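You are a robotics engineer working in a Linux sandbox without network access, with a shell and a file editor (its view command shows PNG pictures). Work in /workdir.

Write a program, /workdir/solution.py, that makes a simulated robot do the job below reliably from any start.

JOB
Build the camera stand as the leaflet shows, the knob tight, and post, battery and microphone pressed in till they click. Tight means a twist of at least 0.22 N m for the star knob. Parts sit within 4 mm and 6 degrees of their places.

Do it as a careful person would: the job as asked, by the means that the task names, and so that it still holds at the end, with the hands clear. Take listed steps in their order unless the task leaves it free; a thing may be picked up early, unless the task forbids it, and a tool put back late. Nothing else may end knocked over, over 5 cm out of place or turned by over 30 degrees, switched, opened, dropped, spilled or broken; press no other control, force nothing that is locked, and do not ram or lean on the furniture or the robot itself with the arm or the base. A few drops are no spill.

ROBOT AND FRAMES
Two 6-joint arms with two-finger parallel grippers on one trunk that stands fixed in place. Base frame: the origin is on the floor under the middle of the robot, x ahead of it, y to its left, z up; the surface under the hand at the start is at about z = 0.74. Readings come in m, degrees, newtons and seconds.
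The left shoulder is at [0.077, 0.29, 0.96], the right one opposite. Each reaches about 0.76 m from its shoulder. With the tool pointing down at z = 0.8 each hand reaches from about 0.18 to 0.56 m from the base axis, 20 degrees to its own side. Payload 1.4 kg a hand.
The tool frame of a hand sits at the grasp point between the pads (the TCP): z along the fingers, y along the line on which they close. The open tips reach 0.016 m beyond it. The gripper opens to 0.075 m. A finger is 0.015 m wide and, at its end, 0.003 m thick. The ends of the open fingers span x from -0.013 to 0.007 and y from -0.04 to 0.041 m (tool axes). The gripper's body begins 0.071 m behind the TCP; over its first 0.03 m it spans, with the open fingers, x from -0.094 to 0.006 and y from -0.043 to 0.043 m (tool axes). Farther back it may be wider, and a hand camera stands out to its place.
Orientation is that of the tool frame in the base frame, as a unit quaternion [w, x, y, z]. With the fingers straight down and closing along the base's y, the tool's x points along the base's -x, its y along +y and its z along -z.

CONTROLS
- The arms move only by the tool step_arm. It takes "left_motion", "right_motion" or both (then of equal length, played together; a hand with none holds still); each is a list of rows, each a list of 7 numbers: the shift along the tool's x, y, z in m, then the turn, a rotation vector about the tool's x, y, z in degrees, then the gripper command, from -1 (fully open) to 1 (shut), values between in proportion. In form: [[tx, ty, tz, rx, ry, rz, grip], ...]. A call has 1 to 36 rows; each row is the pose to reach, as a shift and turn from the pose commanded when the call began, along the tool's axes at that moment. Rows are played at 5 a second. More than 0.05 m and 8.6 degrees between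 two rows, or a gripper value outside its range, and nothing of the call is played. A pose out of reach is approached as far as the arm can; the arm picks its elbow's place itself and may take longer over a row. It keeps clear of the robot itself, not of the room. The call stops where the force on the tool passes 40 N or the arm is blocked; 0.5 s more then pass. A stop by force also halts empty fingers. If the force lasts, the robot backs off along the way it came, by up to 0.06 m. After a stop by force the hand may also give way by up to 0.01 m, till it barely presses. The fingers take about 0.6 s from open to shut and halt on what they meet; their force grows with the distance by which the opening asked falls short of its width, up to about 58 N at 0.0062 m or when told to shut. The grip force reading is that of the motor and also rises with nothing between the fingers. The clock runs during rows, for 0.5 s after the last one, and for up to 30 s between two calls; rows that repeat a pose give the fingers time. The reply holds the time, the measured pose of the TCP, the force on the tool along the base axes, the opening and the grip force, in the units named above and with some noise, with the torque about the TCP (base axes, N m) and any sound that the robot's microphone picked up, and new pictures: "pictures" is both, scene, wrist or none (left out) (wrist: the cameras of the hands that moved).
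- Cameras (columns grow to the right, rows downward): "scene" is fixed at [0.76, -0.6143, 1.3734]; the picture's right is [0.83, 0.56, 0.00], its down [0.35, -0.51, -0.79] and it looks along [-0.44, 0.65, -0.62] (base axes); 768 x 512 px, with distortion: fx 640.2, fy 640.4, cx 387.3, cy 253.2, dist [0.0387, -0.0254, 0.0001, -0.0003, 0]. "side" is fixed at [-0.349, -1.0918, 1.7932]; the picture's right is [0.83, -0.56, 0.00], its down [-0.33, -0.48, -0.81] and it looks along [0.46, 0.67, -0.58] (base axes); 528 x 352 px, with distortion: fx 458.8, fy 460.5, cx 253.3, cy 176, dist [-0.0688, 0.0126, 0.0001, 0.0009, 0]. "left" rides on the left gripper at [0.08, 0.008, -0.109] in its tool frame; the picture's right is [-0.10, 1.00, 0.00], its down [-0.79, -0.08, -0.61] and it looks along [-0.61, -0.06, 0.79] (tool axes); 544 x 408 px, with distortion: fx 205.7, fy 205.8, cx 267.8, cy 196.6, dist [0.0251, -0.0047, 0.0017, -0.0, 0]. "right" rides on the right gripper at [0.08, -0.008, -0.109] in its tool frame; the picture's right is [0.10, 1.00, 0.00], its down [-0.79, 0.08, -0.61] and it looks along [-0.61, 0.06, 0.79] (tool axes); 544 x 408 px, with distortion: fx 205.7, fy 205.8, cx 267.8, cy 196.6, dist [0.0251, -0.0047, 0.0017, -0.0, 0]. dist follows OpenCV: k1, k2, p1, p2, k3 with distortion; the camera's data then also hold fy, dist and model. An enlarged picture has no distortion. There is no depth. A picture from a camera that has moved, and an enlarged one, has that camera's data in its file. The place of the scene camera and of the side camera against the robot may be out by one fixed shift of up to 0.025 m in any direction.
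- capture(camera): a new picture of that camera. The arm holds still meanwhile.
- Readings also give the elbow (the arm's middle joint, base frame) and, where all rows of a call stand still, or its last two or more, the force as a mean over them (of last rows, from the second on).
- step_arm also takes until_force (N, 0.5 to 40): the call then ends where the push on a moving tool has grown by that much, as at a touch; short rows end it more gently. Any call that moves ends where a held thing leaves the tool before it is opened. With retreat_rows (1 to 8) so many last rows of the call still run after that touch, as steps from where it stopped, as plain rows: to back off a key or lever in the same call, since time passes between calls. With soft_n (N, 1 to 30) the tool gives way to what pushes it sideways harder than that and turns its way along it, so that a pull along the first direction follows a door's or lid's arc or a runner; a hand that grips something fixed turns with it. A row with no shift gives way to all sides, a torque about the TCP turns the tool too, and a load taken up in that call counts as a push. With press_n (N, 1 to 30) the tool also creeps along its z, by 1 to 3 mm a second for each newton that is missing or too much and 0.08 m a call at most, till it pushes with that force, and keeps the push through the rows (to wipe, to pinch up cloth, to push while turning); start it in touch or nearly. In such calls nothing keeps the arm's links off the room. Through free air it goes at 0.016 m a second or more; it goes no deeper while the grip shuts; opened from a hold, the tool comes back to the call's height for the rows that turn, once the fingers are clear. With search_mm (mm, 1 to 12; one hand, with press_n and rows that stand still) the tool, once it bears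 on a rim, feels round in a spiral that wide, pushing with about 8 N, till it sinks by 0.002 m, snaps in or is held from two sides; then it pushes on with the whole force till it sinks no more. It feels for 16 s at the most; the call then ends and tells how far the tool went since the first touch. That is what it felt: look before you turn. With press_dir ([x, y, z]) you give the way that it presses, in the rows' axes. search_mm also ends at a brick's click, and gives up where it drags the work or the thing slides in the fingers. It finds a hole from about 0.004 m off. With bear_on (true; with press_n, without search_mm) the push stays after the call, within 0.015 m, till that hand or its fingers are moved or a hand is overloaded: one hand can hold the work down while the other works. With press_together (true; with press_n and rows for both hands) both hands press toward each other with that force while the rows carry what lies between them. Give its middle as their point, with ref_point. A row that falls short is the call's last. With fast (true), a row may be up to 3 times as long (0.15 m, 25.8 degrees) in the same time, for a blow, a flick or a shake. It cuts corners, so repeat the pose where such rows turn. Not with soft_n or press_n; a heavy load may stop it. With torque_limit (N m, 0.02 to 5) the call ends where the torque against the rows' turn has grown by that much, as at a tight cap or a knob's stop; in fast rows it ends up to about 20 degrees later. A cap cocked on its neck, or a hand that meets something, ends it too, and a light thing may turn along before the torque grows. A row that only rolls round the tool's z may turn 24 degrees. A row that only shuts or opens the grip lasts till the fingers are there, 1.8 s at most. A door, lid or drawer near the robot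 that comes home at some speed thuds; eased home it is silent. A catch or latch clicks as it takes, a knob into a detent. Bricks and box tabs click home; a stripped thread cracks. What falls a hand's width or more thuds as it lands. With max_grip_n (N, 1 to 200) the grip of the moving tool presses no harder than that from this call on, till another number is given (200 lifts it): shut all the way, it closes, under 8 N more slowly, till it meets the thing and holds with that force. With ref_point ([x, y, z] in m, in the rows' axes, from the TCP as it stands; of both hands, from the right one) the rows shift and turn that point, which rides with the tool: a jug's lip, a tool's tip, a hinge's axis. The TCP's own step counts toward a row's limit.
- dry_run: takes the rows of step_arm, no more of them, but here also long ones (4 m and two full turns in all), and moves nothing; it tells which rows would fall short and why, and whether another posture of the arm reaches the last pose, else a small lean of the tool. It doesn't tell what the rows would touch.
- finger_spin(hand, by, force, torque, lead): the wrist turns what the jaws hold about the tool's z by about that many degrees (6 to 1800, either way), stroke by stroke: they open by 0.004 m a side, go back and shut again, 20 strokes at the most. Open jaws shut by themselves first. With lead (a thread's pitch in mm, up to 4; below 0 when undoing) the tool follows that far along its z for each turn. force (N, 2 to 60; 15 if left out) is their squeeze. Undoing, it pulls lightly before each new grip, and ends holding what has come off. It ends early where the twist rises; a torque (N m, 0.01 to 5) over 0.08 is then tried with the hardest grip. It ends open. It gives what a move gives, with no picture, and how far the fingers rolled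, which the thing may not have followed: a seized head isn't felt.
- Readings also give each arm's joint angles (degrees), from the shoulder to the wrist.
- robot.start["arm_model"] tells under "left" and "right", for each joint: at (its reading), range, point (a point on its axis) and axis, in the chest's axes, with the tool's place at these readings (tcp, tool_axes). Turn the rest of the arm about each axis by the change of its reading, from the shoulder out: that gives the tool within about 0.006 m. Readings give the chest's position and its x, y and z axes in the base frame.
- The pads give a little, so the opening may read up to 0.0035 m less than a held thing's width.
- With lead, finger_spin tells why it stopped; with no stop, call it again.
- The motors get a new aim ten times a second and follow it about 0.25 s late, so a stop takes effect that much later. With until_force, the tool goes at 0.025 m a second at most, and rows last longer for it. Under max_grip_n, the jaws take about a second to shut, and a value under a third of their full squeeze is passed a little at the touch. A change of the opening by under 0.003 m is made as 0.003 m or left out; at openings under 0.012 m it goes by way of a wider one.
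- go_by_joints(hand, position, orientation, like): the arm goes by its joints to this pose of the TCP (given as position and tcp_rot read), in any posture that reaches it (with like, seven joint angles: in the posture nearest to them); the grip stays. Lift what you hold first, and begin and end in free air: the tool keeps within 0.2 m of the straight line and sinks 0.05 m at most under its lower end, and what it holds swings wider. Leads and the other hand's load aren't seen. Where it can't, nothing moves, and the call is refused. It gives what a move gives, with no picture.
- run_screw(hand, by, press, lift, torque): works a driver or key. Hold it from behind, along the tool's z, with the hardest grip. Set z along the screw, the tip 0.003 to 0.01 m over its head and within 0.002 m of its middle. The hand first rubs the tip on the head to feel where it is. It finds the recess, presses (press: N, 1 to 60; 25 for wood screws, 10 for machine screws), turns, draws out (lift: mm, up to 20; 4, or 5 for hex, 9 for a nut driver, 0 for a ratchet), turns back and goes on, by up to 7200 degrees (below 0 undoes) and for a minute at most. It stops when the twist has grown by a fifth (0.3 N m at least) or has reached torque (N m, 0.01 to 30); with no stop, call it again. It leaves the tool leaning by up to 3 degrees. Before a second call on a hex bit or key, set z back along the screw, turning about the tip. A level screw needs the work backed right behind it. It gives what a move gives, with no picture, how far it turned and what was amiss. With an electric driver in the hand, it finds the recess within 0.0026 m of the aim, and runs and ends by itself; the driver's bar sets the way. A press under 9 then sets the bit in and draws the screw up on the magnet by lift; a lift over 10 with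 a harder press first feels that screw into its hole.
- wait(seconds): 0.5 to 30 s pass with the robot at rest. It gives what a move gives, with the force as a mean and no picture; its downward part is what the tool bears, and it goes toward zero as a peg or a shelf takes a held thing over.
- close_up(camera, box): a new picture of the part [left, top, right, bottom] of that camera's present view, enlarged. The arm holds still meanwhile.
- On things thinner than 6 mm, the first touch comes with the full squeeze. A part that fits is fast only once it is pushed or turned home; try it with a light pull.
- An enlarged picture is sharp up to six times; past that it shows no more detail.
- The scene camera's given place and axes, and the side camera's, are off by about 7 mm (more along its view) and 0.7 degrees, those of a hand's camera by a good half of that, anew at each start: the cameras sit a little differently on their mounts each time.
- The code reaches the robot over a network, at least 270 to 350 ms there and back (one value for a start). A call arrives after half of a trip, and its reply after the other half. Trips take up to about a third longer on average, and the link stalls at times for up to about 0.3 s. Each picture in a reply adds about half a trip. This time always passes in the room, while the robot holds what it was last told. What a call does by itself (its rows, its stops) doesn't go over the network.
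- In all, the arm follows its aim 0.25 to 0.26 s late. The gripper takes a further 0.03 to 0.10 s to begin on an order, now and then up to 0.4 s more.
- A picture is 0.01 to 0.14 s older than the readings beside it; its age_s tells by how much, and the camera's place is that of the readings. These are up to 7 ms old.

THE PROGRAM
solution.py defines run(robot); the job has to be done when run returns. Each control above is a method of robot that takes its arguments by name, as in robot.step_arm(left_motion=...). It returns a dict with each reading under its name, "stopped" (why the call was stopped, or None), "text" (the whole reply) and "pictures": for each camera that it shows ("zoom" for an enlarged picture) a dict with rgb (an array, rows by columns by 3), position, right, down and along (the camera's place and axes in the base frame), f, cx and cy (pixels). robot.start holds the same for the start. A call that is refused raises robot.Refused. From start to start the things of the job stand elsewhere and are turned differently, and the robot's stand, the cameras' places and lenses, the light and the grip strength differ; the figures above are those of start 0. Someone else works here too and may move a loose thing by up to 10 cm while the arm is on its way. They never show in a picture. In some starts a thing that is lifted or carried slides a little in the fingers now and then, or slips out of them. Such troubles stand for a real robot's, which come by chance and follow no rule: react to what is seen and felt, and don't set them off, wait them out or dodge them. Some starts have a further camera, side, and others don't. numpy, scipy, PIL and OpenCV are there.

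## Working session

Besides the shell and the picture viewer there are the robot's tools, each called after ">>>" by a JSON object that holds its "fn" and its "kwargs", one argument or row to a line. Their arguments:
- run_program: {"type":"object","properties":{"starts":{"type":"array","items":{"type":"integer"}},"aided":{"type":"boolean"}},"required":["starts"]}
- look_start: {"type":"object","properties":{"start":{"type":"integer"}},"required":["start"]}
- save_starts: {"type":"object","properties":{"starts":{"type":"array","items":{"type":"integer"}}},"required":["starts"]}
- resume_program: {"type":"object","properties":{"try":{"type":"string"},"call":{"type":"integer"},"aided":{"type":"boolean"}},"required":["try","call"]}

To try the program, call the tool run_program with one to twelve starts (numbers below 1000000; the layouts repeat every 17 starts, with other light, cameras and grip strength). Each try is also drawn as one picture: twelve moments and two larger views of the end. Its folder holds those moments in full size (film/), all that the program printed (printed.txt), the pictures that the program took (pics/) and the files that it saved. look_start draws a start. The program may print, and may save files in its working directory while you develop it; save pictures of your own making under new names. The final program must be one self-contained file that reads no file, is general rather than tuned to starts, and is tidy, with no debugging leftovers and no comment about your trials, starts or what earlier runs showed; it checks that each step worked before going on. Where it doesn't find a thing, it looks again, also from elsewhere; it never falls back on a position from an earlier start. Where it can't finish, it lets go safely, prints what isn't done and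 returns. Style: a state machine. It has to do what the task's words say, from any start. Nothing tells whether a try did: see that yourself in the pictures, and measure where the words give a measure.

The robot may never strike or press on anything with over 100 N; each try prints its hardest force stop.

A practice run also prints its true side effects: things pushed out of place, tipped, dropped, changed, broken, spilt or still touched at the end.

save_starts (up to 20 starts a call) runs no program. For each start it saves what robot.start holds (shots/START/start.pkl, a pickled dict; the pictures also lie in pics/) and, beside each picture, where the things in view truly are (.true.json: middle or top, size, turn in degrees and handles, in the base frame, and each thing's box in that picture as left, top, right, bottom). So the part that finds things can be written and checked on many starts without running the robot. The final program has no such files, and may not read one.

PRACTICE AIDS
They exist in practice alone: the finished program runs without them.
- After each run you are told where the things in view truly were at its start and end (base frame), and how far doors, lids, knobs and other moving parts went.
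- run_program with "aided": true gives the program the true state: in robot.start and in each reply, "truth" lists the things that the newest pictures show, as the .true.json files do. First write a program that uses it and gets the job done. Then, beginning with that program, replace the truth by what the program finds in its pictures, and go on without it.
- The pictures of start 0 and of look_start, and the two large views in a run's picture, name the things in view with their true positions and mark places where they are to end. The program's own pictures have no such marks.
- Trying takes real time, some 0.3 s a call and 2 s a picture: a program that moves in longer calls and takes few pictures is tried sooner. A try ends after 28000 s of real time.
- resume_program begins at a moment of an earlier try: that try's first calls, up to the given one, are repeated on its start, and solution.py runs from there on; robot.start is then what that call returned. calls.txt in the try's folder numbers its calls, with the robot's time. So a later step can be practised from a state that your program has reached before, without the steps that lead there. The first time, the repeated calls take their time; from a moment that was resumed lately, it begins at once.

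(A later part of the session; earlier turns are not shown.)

View /workdir/view/scenes_a.png

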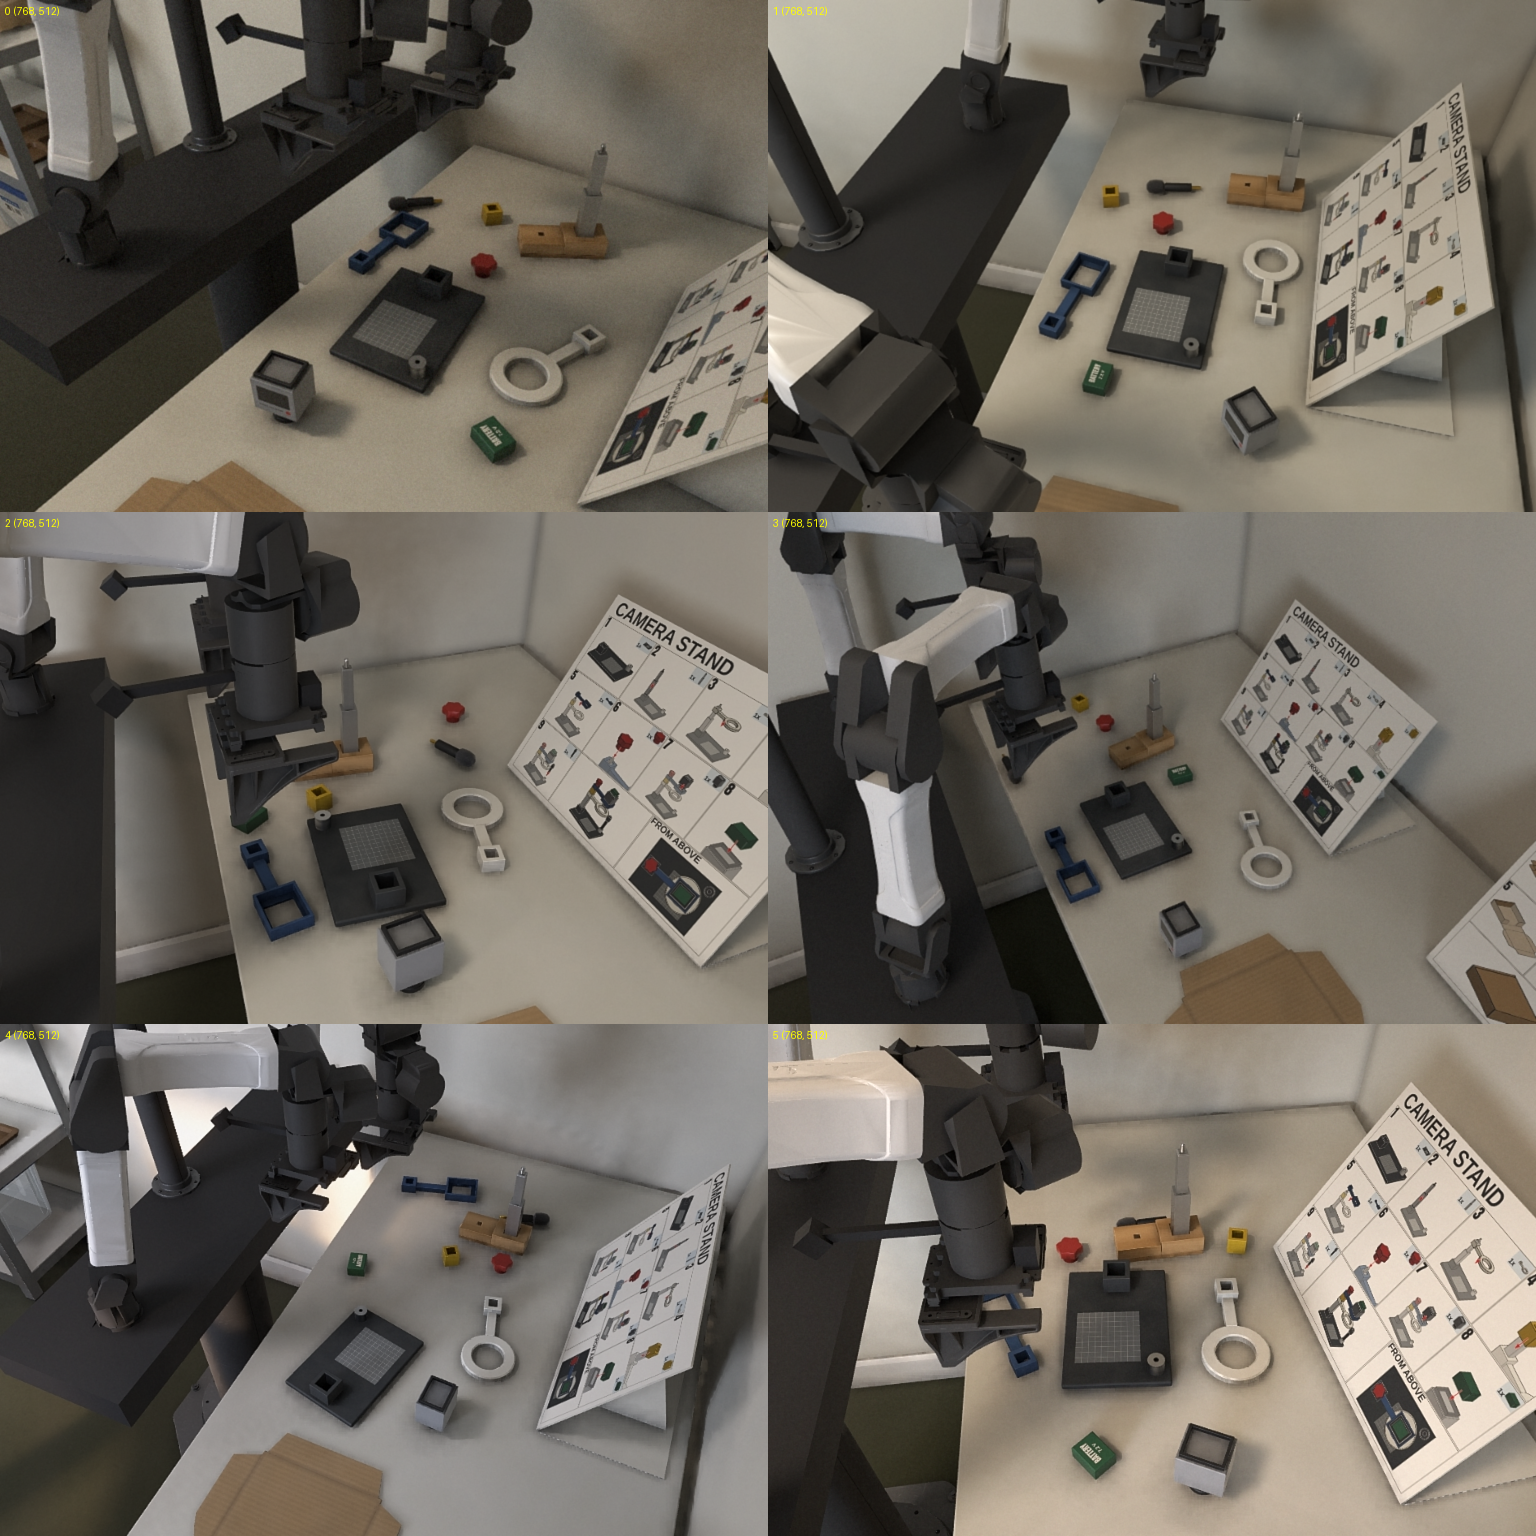

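View /workdir/view/scenes_b.png

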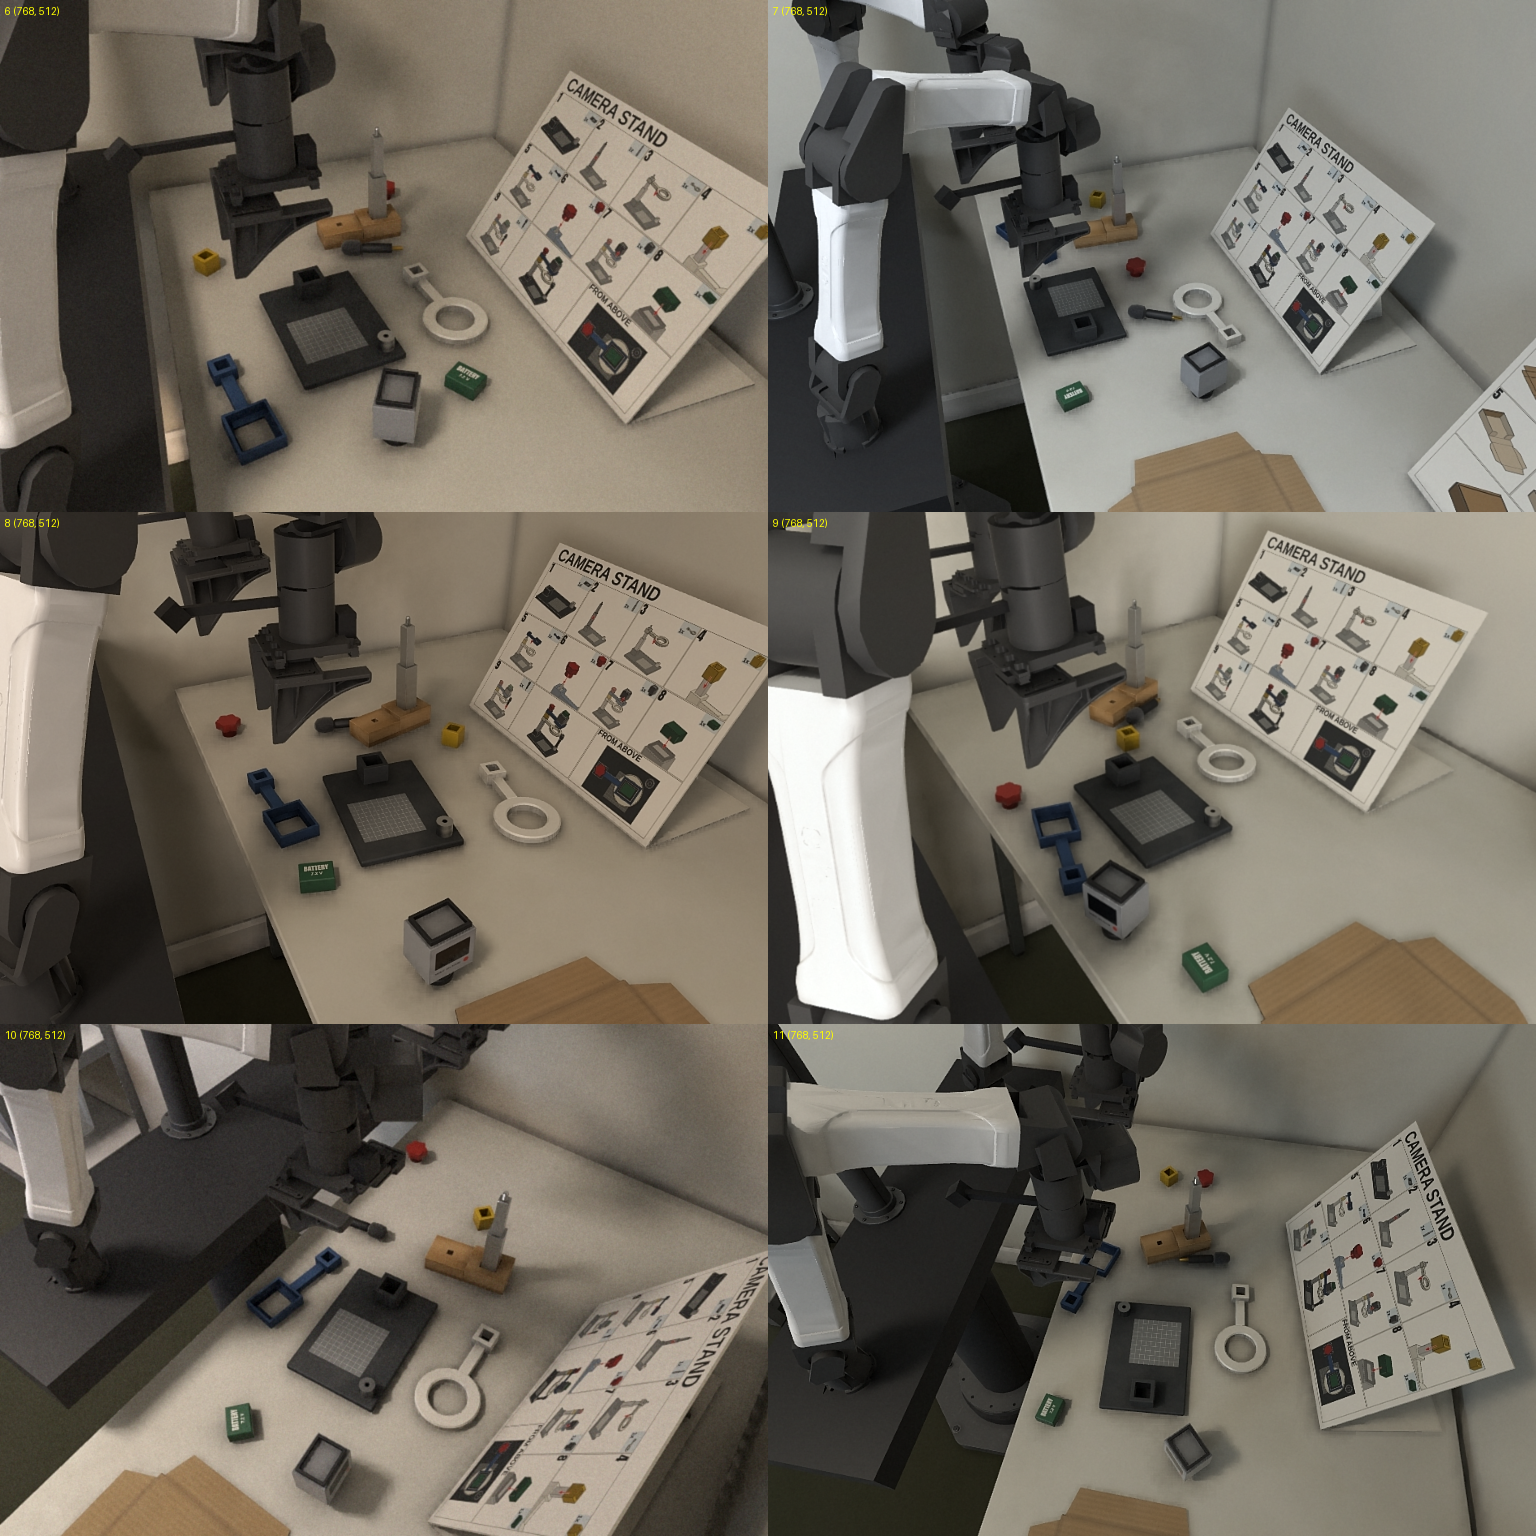

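View /workdir/view/scenes_c.png

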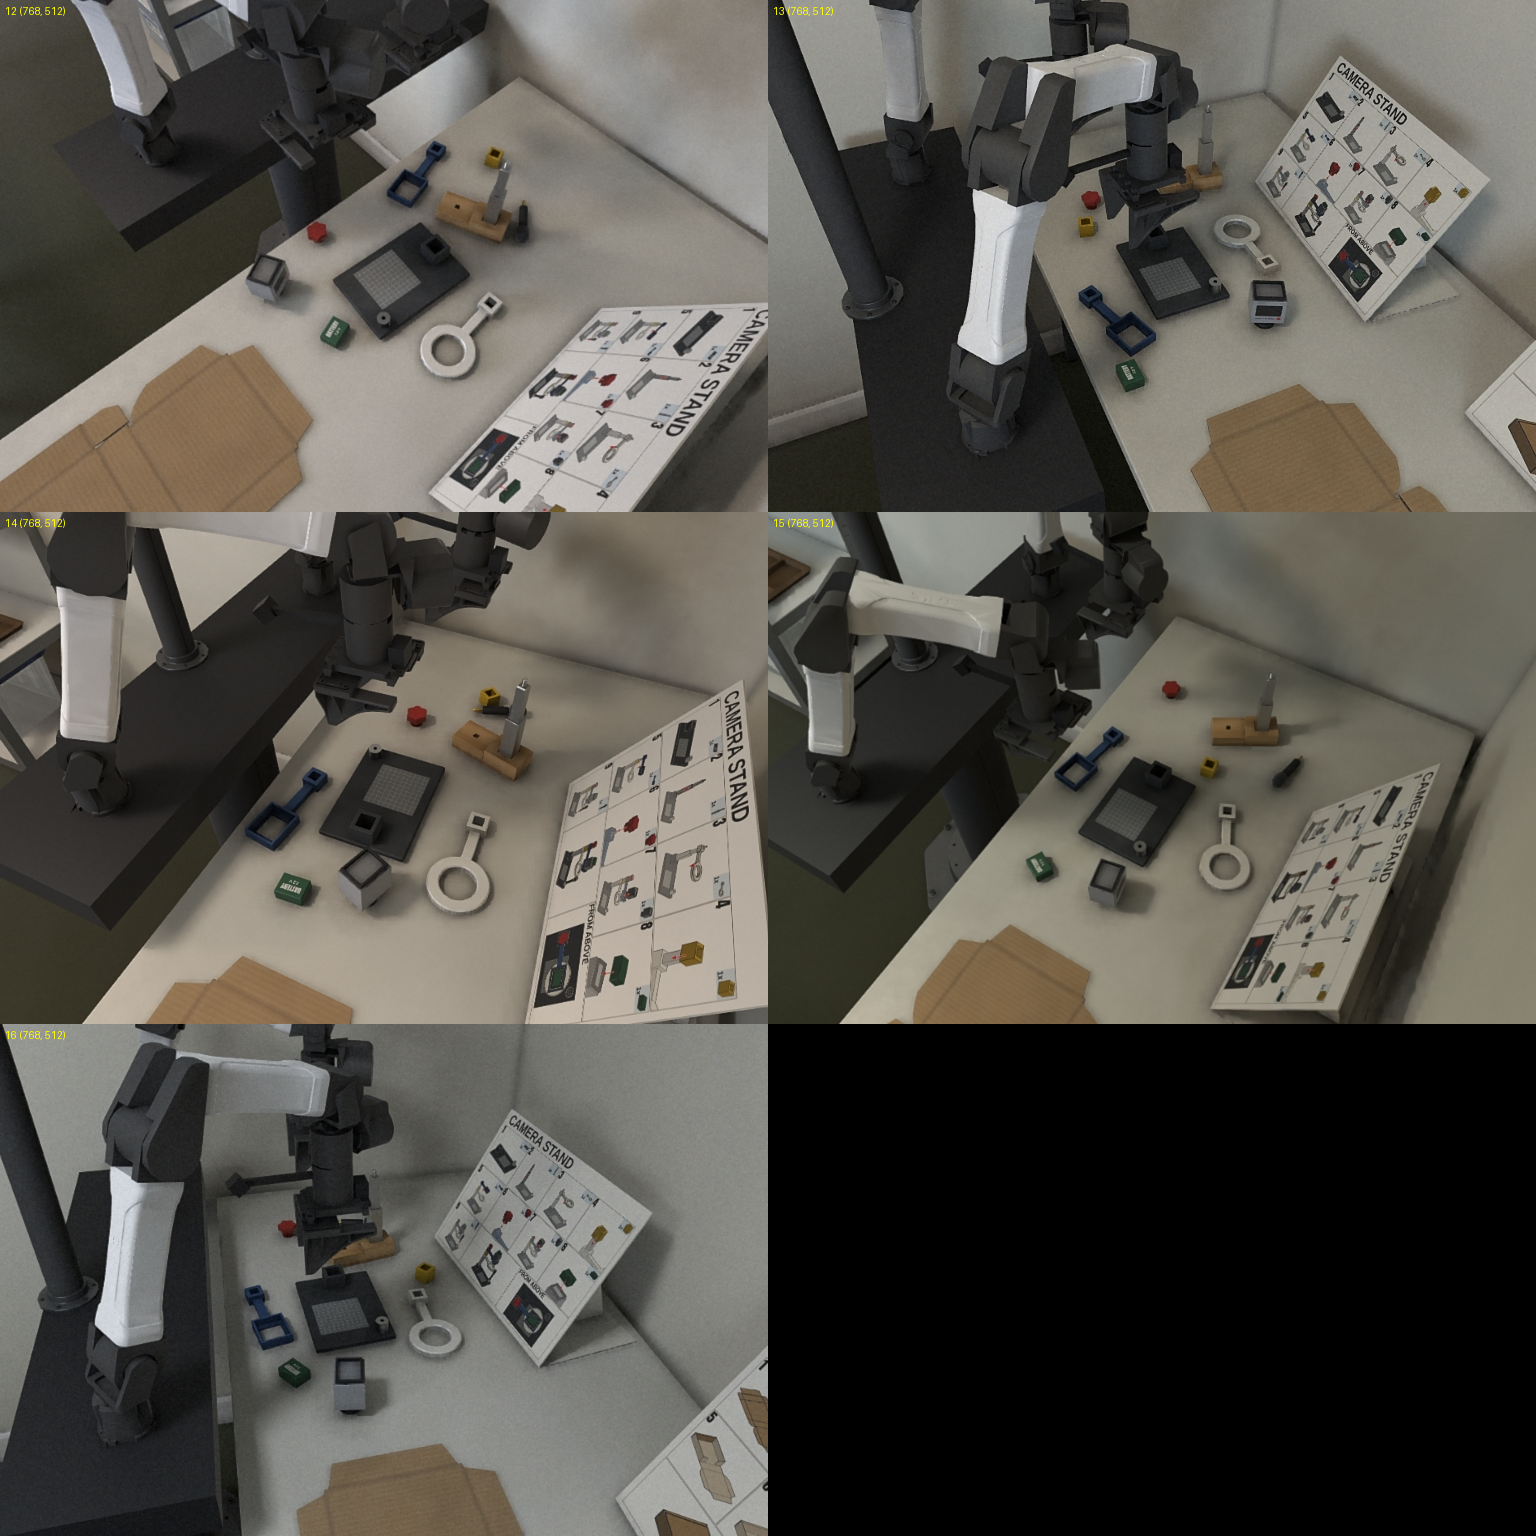

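```bash
cd /workdir; cat > solution.py <<'EOF'
import numpy as np
from PIL import Image
def run(robot):
    boxes={'leaf':[455,20,767,345],'l1':[500,30,640,130],'l2':[610,70,767,190],'l3':[490,100,620,190],'l4':[580,130,740,270],'l5':[465,150,600,260],'l6':[560,210,700,330],
     'plate':[310,230,480,360],'post':[310,90,470,250],'arm':[225,245,345,345],'lamp':[460,235,580,345],'cam':[380,380,500,480],'bat':[270,330,370,400],'knob':[190,185,270,240]}
    for k,b in boxes.items():
        r=robot.close_up(camera='scene',box=b)
        z=r['pictures']['zoom']
        print(k,z['rgb'].shape,{a:b for a,b in z.items() if a!='rgb'}, r['time_s'] if 'time_s' in r else None)
        Image.fromarray(z['rgb']).save(f'z_{k}.png')
    print(r['text'])
    print([a for a in dir(robot) if not a.startswith('_')])
EOF
python3 - <<'EOF'
import json,glob
import numpy as np
for s in range(17):
    T={}
    for f in glob.glob(f'/workdir/shots/{s}/pics/*.true.json'):
        for t in json.load(open(f))['things']: T[t['name']]=t
    print(s,' '.join(f"{n.split()[-1]}({T[n]['centre'][0]:.2f},{T[n]['centre'][1]:.2f},{T[n]['yaw']:.0f})" for n in ['stand plate','square post','post block','ring lamp','square spacer','camera arm','star knob','video camera','camera battery','microphone'] if n in T), T['stand plate']['foot_top_z'])
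EOF
```

```text
0 plate(0.41,-0.08,-85) post(0.54,0.22,-59) block(0.51,0.20,-59) lamp(0.60,-0.04,-113) spacer(0.39,0.21,133) arm(0.28,0.05,87) knob(0.44,0.08,-103) camera(0.37,-0.29,11) battery(0.59,-0.19,155) microphone(0.26,0.17,-16) [0.74, 0.78]
1 plate(0.44,0.07,-89) post(0.58,0.35,-86) block(0.55,0.35,-86) lamp(0.58,0.16,93) spacer(0.29,0.27,108) arm(0.29,0.05,82) knob(0.39,0.23,-75) camera(0.59,-0.12,-48) battery(0.37,-0.08,89) microphone(0.39,0.33,81) [0.74, 0.78]
2 plate(0.47,-0.06,87) post(0.51,0.16,-96) block(0.48,0.17,-96) lamp(0.64,-0.05,78) spacer(0.44,0.08,-164) arm(0.34,-0.07,-81) knob(0.72,0.24,37) camera(0.46,-0.25,-174) battery(0.33,0.07,-144) microphone(0.67,0.14,176) [0.74, 0.78]
3 plate(0.47,-0.08,-89) post(0.60,0.12,-83) block(0.57,0.11,-83) lamp(0.65,-0.22,-105) spacer(0.51,0.31,-74) arm(0.33,-0.10,-89) knob(0.53,0.22,156) camera(0.43,-0.34,-89) battery(0.60,0.01,-4) microphone(0.30,0.18,156) [0.74, 0.78]
4 plate(0.40,-0.17,77) post(0.56,0.21,-90) block(0.52,0.21,-90) lamp(0.59,-0.03,-76) spacer(0.47,0.12,-59) arm(0.37,0.30,15) knob(0.56,0.14,65) camera(0.56,-0.21,-92) battery(0.31,0.03,-74) microphone(0.56,0.28,130) [0.74, 0.78]
5 plate(0.48,0.04,-95) post(0.59,0.19,-88) block(0.56,0.19,-88) lamp(0.64,0.01,-95) spacer(0.68,0.17,165) arm(0.33,0.05,110) knob(0.43,0.18,169) camera(0.56,-0.20,152) battery(0.44,-0.16,126) microphone(0.55,0.23,72) [0.74, 0.78]
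6 plate(0.39,0.01,-85) post(0.53,0.22,-91) block(0.50,0.22,-91) lamp(0.55,0.00,-83) spacer(0.25,0.20,-58) arm(0.25,-0.09,-80) knob(0.58,0.32,129) camera(0.41,-0.19,-119) battery(0.52,-0.15,-57) microphone(0.50,0.16,50) [0.74, 0.78]
7 plate(0.40,-0.04,91) post(0.55,0.17,-93) block(0.51,0.17,-93) lamp(0.63,-0.12,98) spacer(0.53,0.29,143) arm(0.36,0.19,114) knob(0.54,0.03,121) camera(0.55,-0.28,-163) battery(0.35,-0.24,-169) microphone(0.54,-0.10,63) [0.74, 0.78]
8 plate(0.48,-0.06,-96) post(0.61,0.15,-77) block(0.58,0.14,-77) lamp(0.65,-0.12,-97) spacer(0.65,0.07,127) arm(0.34,0.01,-85) knob(0.33,0.24,-6) camera(0.41,-0.33,7) battery(0.34,-0.15,-16) microphone(0.51,0.18,59) [0.74, 0.78]
9 plate(0.48,0.03,-90) post(0.63,0.30,-68) block(0.60,0.29,-68) lamp(0.64,0.09,-94) spacer(0.54,0.18,177) arm(0.34,0.01,75) knob(0.32,0.14,-179) camera(0.33,-0.14,-71) battery(0.38,-0.24,87) microphone(0.61,0.25,89) [0.74, 0.78]
10 plate(0.38,-0.11,-84) post(0.47,0.09,-79) block(0.44,0.09,-79) lamp(0.53,-0.08,-88) spacer(0.41,0.19,139) arm(0.25,-0.09,-98) knob(0.23,0.25,136) camera(0.47,-0.31,96) battery(0.33,-0.31,138) microphone(0.25,0.06,122) [0.74, 0.78]
11 plate(0.47,-0.15,95) post(0.51,0.11,-62) block(0.48,0.09,-62) lamp(0.62,-0.07,-84) spacer(0.44,0.27,50) arm(0.33,-0.01,75) knob(0.51,0.27,-90) camera(0.56,-0.31,-46) battery(0.33,-0.27,81) microphone(0.54,0.07,125) [0.74, 0.78]
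12 plate(0.48,-0.11,-94) post(0.51,0.08,-67) block(0.48,0.07,-67) lamp(0.63,-0.11,-85) spacer(0.41,0.21,-160) arm(0.34,0.07,-75) knob(0.32,-0.17,88) camera(0.35,-0.29,119) battery(0.49,-0.26,110) microphone(0.55,0.14,64) [0.74, 0.78]
13 plate(0.44,-0.02,-91) post(0.62,0.20,-98) block(0.59,0.20,-98) lamp(0.61,-0.01,91) spacer(0.34,0.15,166) arm(0.30,-0.09,-72) knob(0.38,0.22,-31) camera(0.54,-0.19,-25) battery(0.28,-0.21,91) microphone(0.54,0.17,97) [0.74, 0.78]
14 plate(0.37,-0.06,92) post(0.53,0.10,-106) block(0.50,0.11,-106) lamp(0.53,-0.12,-87) spacer(0.45,0.23,49) arm(0.24,-0.14,-97) knob(0.35,0.13,-132) camera(0.42,-0.23,-110) battery(0.32,-0.27,-175) microphone(0.48,0.21,132) [0.74, 0.78]
15 plate(0.48,-0.03,-90) post(0.60,0.25,-60) block(0.57,0.24,-60) lamp(0.66,-0.01,-65) spacer(0.55,0.12,7) arm(0.34,0.03,-99) knob(0.39,0.26,93) camera(0.53,-0.20,101) battery(0.39,-0.22,152) microphone(0.69,0.20,16) [0.74, 0.78]
16 plate(0.39,0.01,-87) post(0.48,0.18,-80) block(0.45,0.17,-80) lamp(0.53,-0.07,-90) spacer(0.56,0.07,-52) arm(0.25,0.02,-79) knob(0.32,0.29,174) camera(0.36,-0.23,79) battery(0.28,-0.14,124) microphone(0.47,0.29,94) [0.74, 0.78]
```

>>> {"fn": "run_program", "kwargs": {
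  "starts": [8]
}}

```text
start 8: the program ran to its end; ended at 10 s after 14 calls; force stops 0; side effects: none; picture: runs/002_start8/film.png
truly, at the start (base frame, m): stand plate middle [0.484, -0.058, 0.76], turned -96.0 degrees; ring lamp middle [0.649, -0.117, 0.75], turned -97.0 degrees; square spacer middle [0.653, 0.065, 0.754], turned 127.0 degrees; camera arm middle [0.345, 0.01, 0.75], turned -85.0 degrees; video camera middle [0.415, -0.328, 0.78], turned 7.0 degrees; square post middle [0.612, 0.152, 0.838], turned -77.0 degrees; star knob middle [0.334, 0.239, 0.753], turned -6.0 degrees; camera battery middle [0.345, -0.15, 0.75], turned -16.0 degrees; microphone middle [0.51, 0.178, 0.75], turned 59.0 degrees; post block middle [0.58, 0.145, 0.757], turned -77.0 degrees; swap box lid flap middle [0.49, -0.398, 0.741], turned to 0.0 degrees (shut 90.0, open 0.0)
truly, at the end (base frame, m): stand plate middle [0.484, -0.058, 0.76], turned -96.0 degrees; ring lamp middle [0.649, -0.117, 0.75], turned -97.0 degrees; square spacer middle [0.653, 0.065, 0.754], turned 127.0 degrees; camera arm middle [0.345, 0.01, 0.75], turned -85.0 degrees; video camera middle [0.415, -0.328, 0.78], turned 7.0 degrees; square post middle [0.612, 0.152, 0.838], turned -77.0 degrees; star knob middle [0.334, 0.239, 0.753], turned -6.0 degrees; camera battery middle [0.345, -0.15, 0.75], turned -16.0 degrees; microphone middle [0.51, 0.178, 0.75], turned 59.0 degrees; post block middle [0.58, 0.145, 0.757], turned -77.0 degrees; swap box lid flap middle [0.49, -0.398, 0.741], turned to 0.0 degrees (shut 90.0, open 0.0)
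truly, parts that move: swap box lid flap turns from 90 (shut) to 0 (open) degrees: 0 at the start, 0 to 0 on the way, 0 at the end
.752 , -0.5614]), 'f': 2512.1, 'cx': -611.1, 'cy': 450.4, 'age_s': 0.04} None
l5 (512, 768, 3) {'position': array([ 0.1737, -0.7488,  1.3451]), 'right': array([ 0.9088, -0.4173,  0.    ]), 'down': array([-0.2343, -0.5102, -0.8275]), 'along': array([ 0.3453,  0.752 , -0.5614]), 'f': 3189.6, 'cx': -291.3, 'cy': 480.2, 'age_s': 0.042} None
l6 (512, 768, 3) {'position': array([ 0.1737, -0.7488,  1.3451]), 'right': array([ 0.9088, -0.4173,  0.    ]), 'down': array([-0.2343, -0.5102, -0.8275]), 'along': array([ 0.3453,  0.752 , -0.5614]), 'f': 2926.6, 'cx': -649.1, 'cy': 184.4, 'age_s': 0.039} None
plate (512, 768, 3) {'position': array([ 0.1737, -0.7488,  1.3451]), 'right': array([ 0.9088, -0.4173,  0.    ]), 'down': array([-0.2343, -0.5102, -0.8275]), 'along': array([ 0.3453,  0.752 , -0.5614]), 'f': 2696.8, 'cx': 353.6, 'cy': 91.4, 'age_s': 0.021} None
post (512, 768, 3) {'position': array([ 0.1737, -0.7488,  1.3451]), 'right': array([ 0.9088, -0.4173,  0.    ]), 'down': array([-0.2343, -0.5102, -0.8275]), 'along': array([ 0.3453,  0.752 , -0.5614]), 'f': 2194.9, 'cx': 375.2, 'cy': 522.3, 'age_s': 0.031} None
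arm (512, 768, 3) {'position': array([ 0.1737, -0.7488,  1.3451]), 'right': array([ 0.9088, -0.4173,  0.    ]), 'down': array([-0.2343, -0.5102, -0.8275]), 'along': array([ 0.3453,  0.752 , -0.5614]), 'f': 3507.6, 'cx': 907.3, 'cy': 41.8, 'age_s': 0.047} None
lamp (512, 768, 3) {'position': array([ 0.1737, -0.7488,  1.3451]), 'right': array([ 0.9088, -0.4173,  0.    ]), 'down': array([-0.2343, -0.5102, -0.8275]), 'along': array([ 0.3453,  0.752 , -0.5614]), 'f': 3187.3, 'cx': -233.1, 'cy': 84.7, 'age_s': 0.043} None
cam (512, 768, 3) {'position': array([ 0.1737, -0.7488,  1.3451]), 'right': array([ 0.9088, -0.4173,  0.    ]), 'down': array([-0.2343, -0.5102, -0.8275]), 'along': array([ 0.3453,  0.752 , -0.5614]), 'f': 3524.7, 'cx': 112.9, 'cy': -651.8, 'age_s': 0.023} None
bat (512, 768, 3) {'position': array([ 0.1737, -0.7488,  1.3451]), 'right': array([ 0.9088, -0.4173,  0.    ]), 'down': array([-0.2343, -0.5102, -0.8275]), 'along': array([ 0.3453,  0.752 , -0.5614]), 'f': 5015.4, 'cx': 876.3, 'cy': -561.9, 'age_s': 0.039} None
knob (512, 768, 3) {'position': array([ 0.1737, -0.7488,  1.3451]), 'right': array([ 0.9088, -0.4173,  0.    ]), 'down': array([-0.2343, -0.5102, -0.8275]), 'along': array([ 0.3453,  0.752 , -0.5614]), 'f': 6384.0, 'cx': 1847.8, 'cy': 635.0, 'age_s': 0.035} None
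9.33 times; it has an f, cx and cy of its own
['Refused', 'start']
```

```bash
cd /workdir; ls -R runs/002_start8 | head -70; cat runs/002_start8/calls.txt | head; tail -8 runs/002_start8/printed.txt; cat > tile.py <<'EOF'
import sys
from PIL import Image, ImageDraw
def tile(out, files, cols=2, w=None, labels=None):
    ims=[Image.open(f).convert('RGB') if isinstance(f,str) else Image.fromarray(f) for f in files]
    if w: ims=[im.resize((w,int(im.height*w/im.width)),Image.LANCZOS) for im in ims]
    cw=max(i.width for i in ims); ch=max(i.height for i in ims)
    rows=(len(ims)+cols-1)//cols
    W=Image.new('RGB',(cw*cols,ch*rows))
    for k,im in enumerate(ims):
        lab=labels[k] if labels else (files[k].split('/')[-1] if isinstance(files[k],str) else str(k))
        ImageDraw.Draw(im).text((3,3),lab,fill=(255,255,0))
        W.paste(im,((k%cols)*cw,(k//cols)*ch))
    W.save(out)
if __name__=='__main__':
    tile(sys.argv[1],sys.argv[4:],int(sys.argv[2]),int(sys.argv[3]) or None)
EOF
python3 tile.py view/leaf.png 2 0 runs/002_start8/z_l{1,2,3,4,5,6}.png;  python3 tile.py view/parts.png 2 0 runs/002_start8/z_{plate,post,arm,lamp,cam,bat}.png
```

```text
runs/002_start8:
calls.txt
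film
film.png
pics
printed.txt
solution.py
z_arm.png
z_bat.png
z_cam.png
z_knob.png
z_l1.png
z_l2.png
z_l3.png
z_l4.png
z_l5.png
z_l6.png
z_lamp.png
z_leaf.png
z_plate.png
z_post.png

runs/002_start8/film:
00_0s.png
01_0s.png
02_0s.png
03_5s.png
04_5s.png
05_5s.png
06_5s.png
07_5s.png
08_5s.png
09_10s.png
10_10s.png
11_10s.png

runs/002_start8/pics:
000_left.json
000_left.png
000_right.json
000_right.png
000_scene.json
000_scene.png
000_side.json
000_side.png
001_zoom.json
001_zoom.png
002_zoom.json
002_zoom.png
003_zoom.json
003_zoom.png
004_zoom.json
004_zoom.png
005_zoom.json
005_zoom.png
006_zoom.json
006_zoom.png
007_zoom.json
007_zoom.png
008_zoom.json
008_zoom.png
010_zoom.json
010_zoom.png
011_zoom.json
011_zoom.png
012_zoom.json
012_zoom.png
013_zoom.json
013_zoom.png
014_zoom.json
1 0.2 s close_up
2 0.9 s close_up
3 1.6 s close_up
4 2.3 s close_up
5 3.0 s close_up
6 3.8 s close_up
7 4.5 s close_up
8 5.2 s close_up
9 5.9 s close_up
10 6.6 s close_up
post (512, 768, 3) {'position': array([ 0.1737, -0.7488,  1.3451]), 'right': array([ 0.9088, -0.4173,  0.    ]), 'down': array([-0.2343, -0.5102, -0.8275]), 'along': array([ 0.3453,  0.752 , -0.5614]), 'f': 2194.9, 'cx': 375.2, 'cy': 522.3, 'age_s': 0.031} None
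arm (512, 768, 3) {'position': array([ 0.1737, -0.7488,  1.3451]), 'right': array([ 0.9088, -0.4173,  0.    ]), 'down': array([-0.2343, -0.5102, -0.8275]), 'along': array([ 0.3453,  0.752 , -0.5614]), 'f': 3507.6, 'cx': 907.3, 'cy': 41.8, 'age_s': 0.047} None
lamp (512, 768, 3) {'position': array([ 0.1737, -0.7488,  1.3451]), 'right': array([ 0.9088, -0.4173,  0.    ]), 'down': array([-0.2343, -0.5102, -0.8275]), 'along': array([ 0.3453,  0.752 , -0.5614]), 'f': 3187.3, 'cx': -233.1, 'cy': 84.7, 'age_s': 0.043} None
cam (512, 768, 3) {'position': array([ 0.1737, -0.7488,  1.3451]), 'right': array([ 0.9088, -0.4173,  0.    ]), 'down': array([-0.2343, -0.5102, -0.8275]), 'along': array([ 0.3453,  0.752 , -0.5614]), 'f': 3524.7, 'cx': 112.9, 'cy': -651.8, 'age_s': 0.023} None
bat (512, 768, 3) {'position': array([ 0.1737, -0.7488,  1.3451]), 'right': array([ 0.9088, -0.4173,  0.    ]), 'down': array([-0.2343, -0.5102, -0.8275]), 'along': array([ 0.3453,  0.752 , -0.5614]), 'f': 5015.4, 'cx': 876.3, 'cy': -561.9, 'age_s': 0.039} None
knob (512, 768, 3) {'position': array([ 0.1737, -0.7488,  1.3451]), 'right': array([ 0.9088, -0.4173,  0.    ]), 'down': array([-0.2343, -0.5102, -0.8275]), 'along': array([ 0.3453,  0.752 , -0.5614]), 'f': 6384.0, 'cx': 1847.8, 'cy': 635.0, 'age_s': 0.035} None
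9.33 times; it has an f, cx and cy of its own
['Refused', 'start']
```

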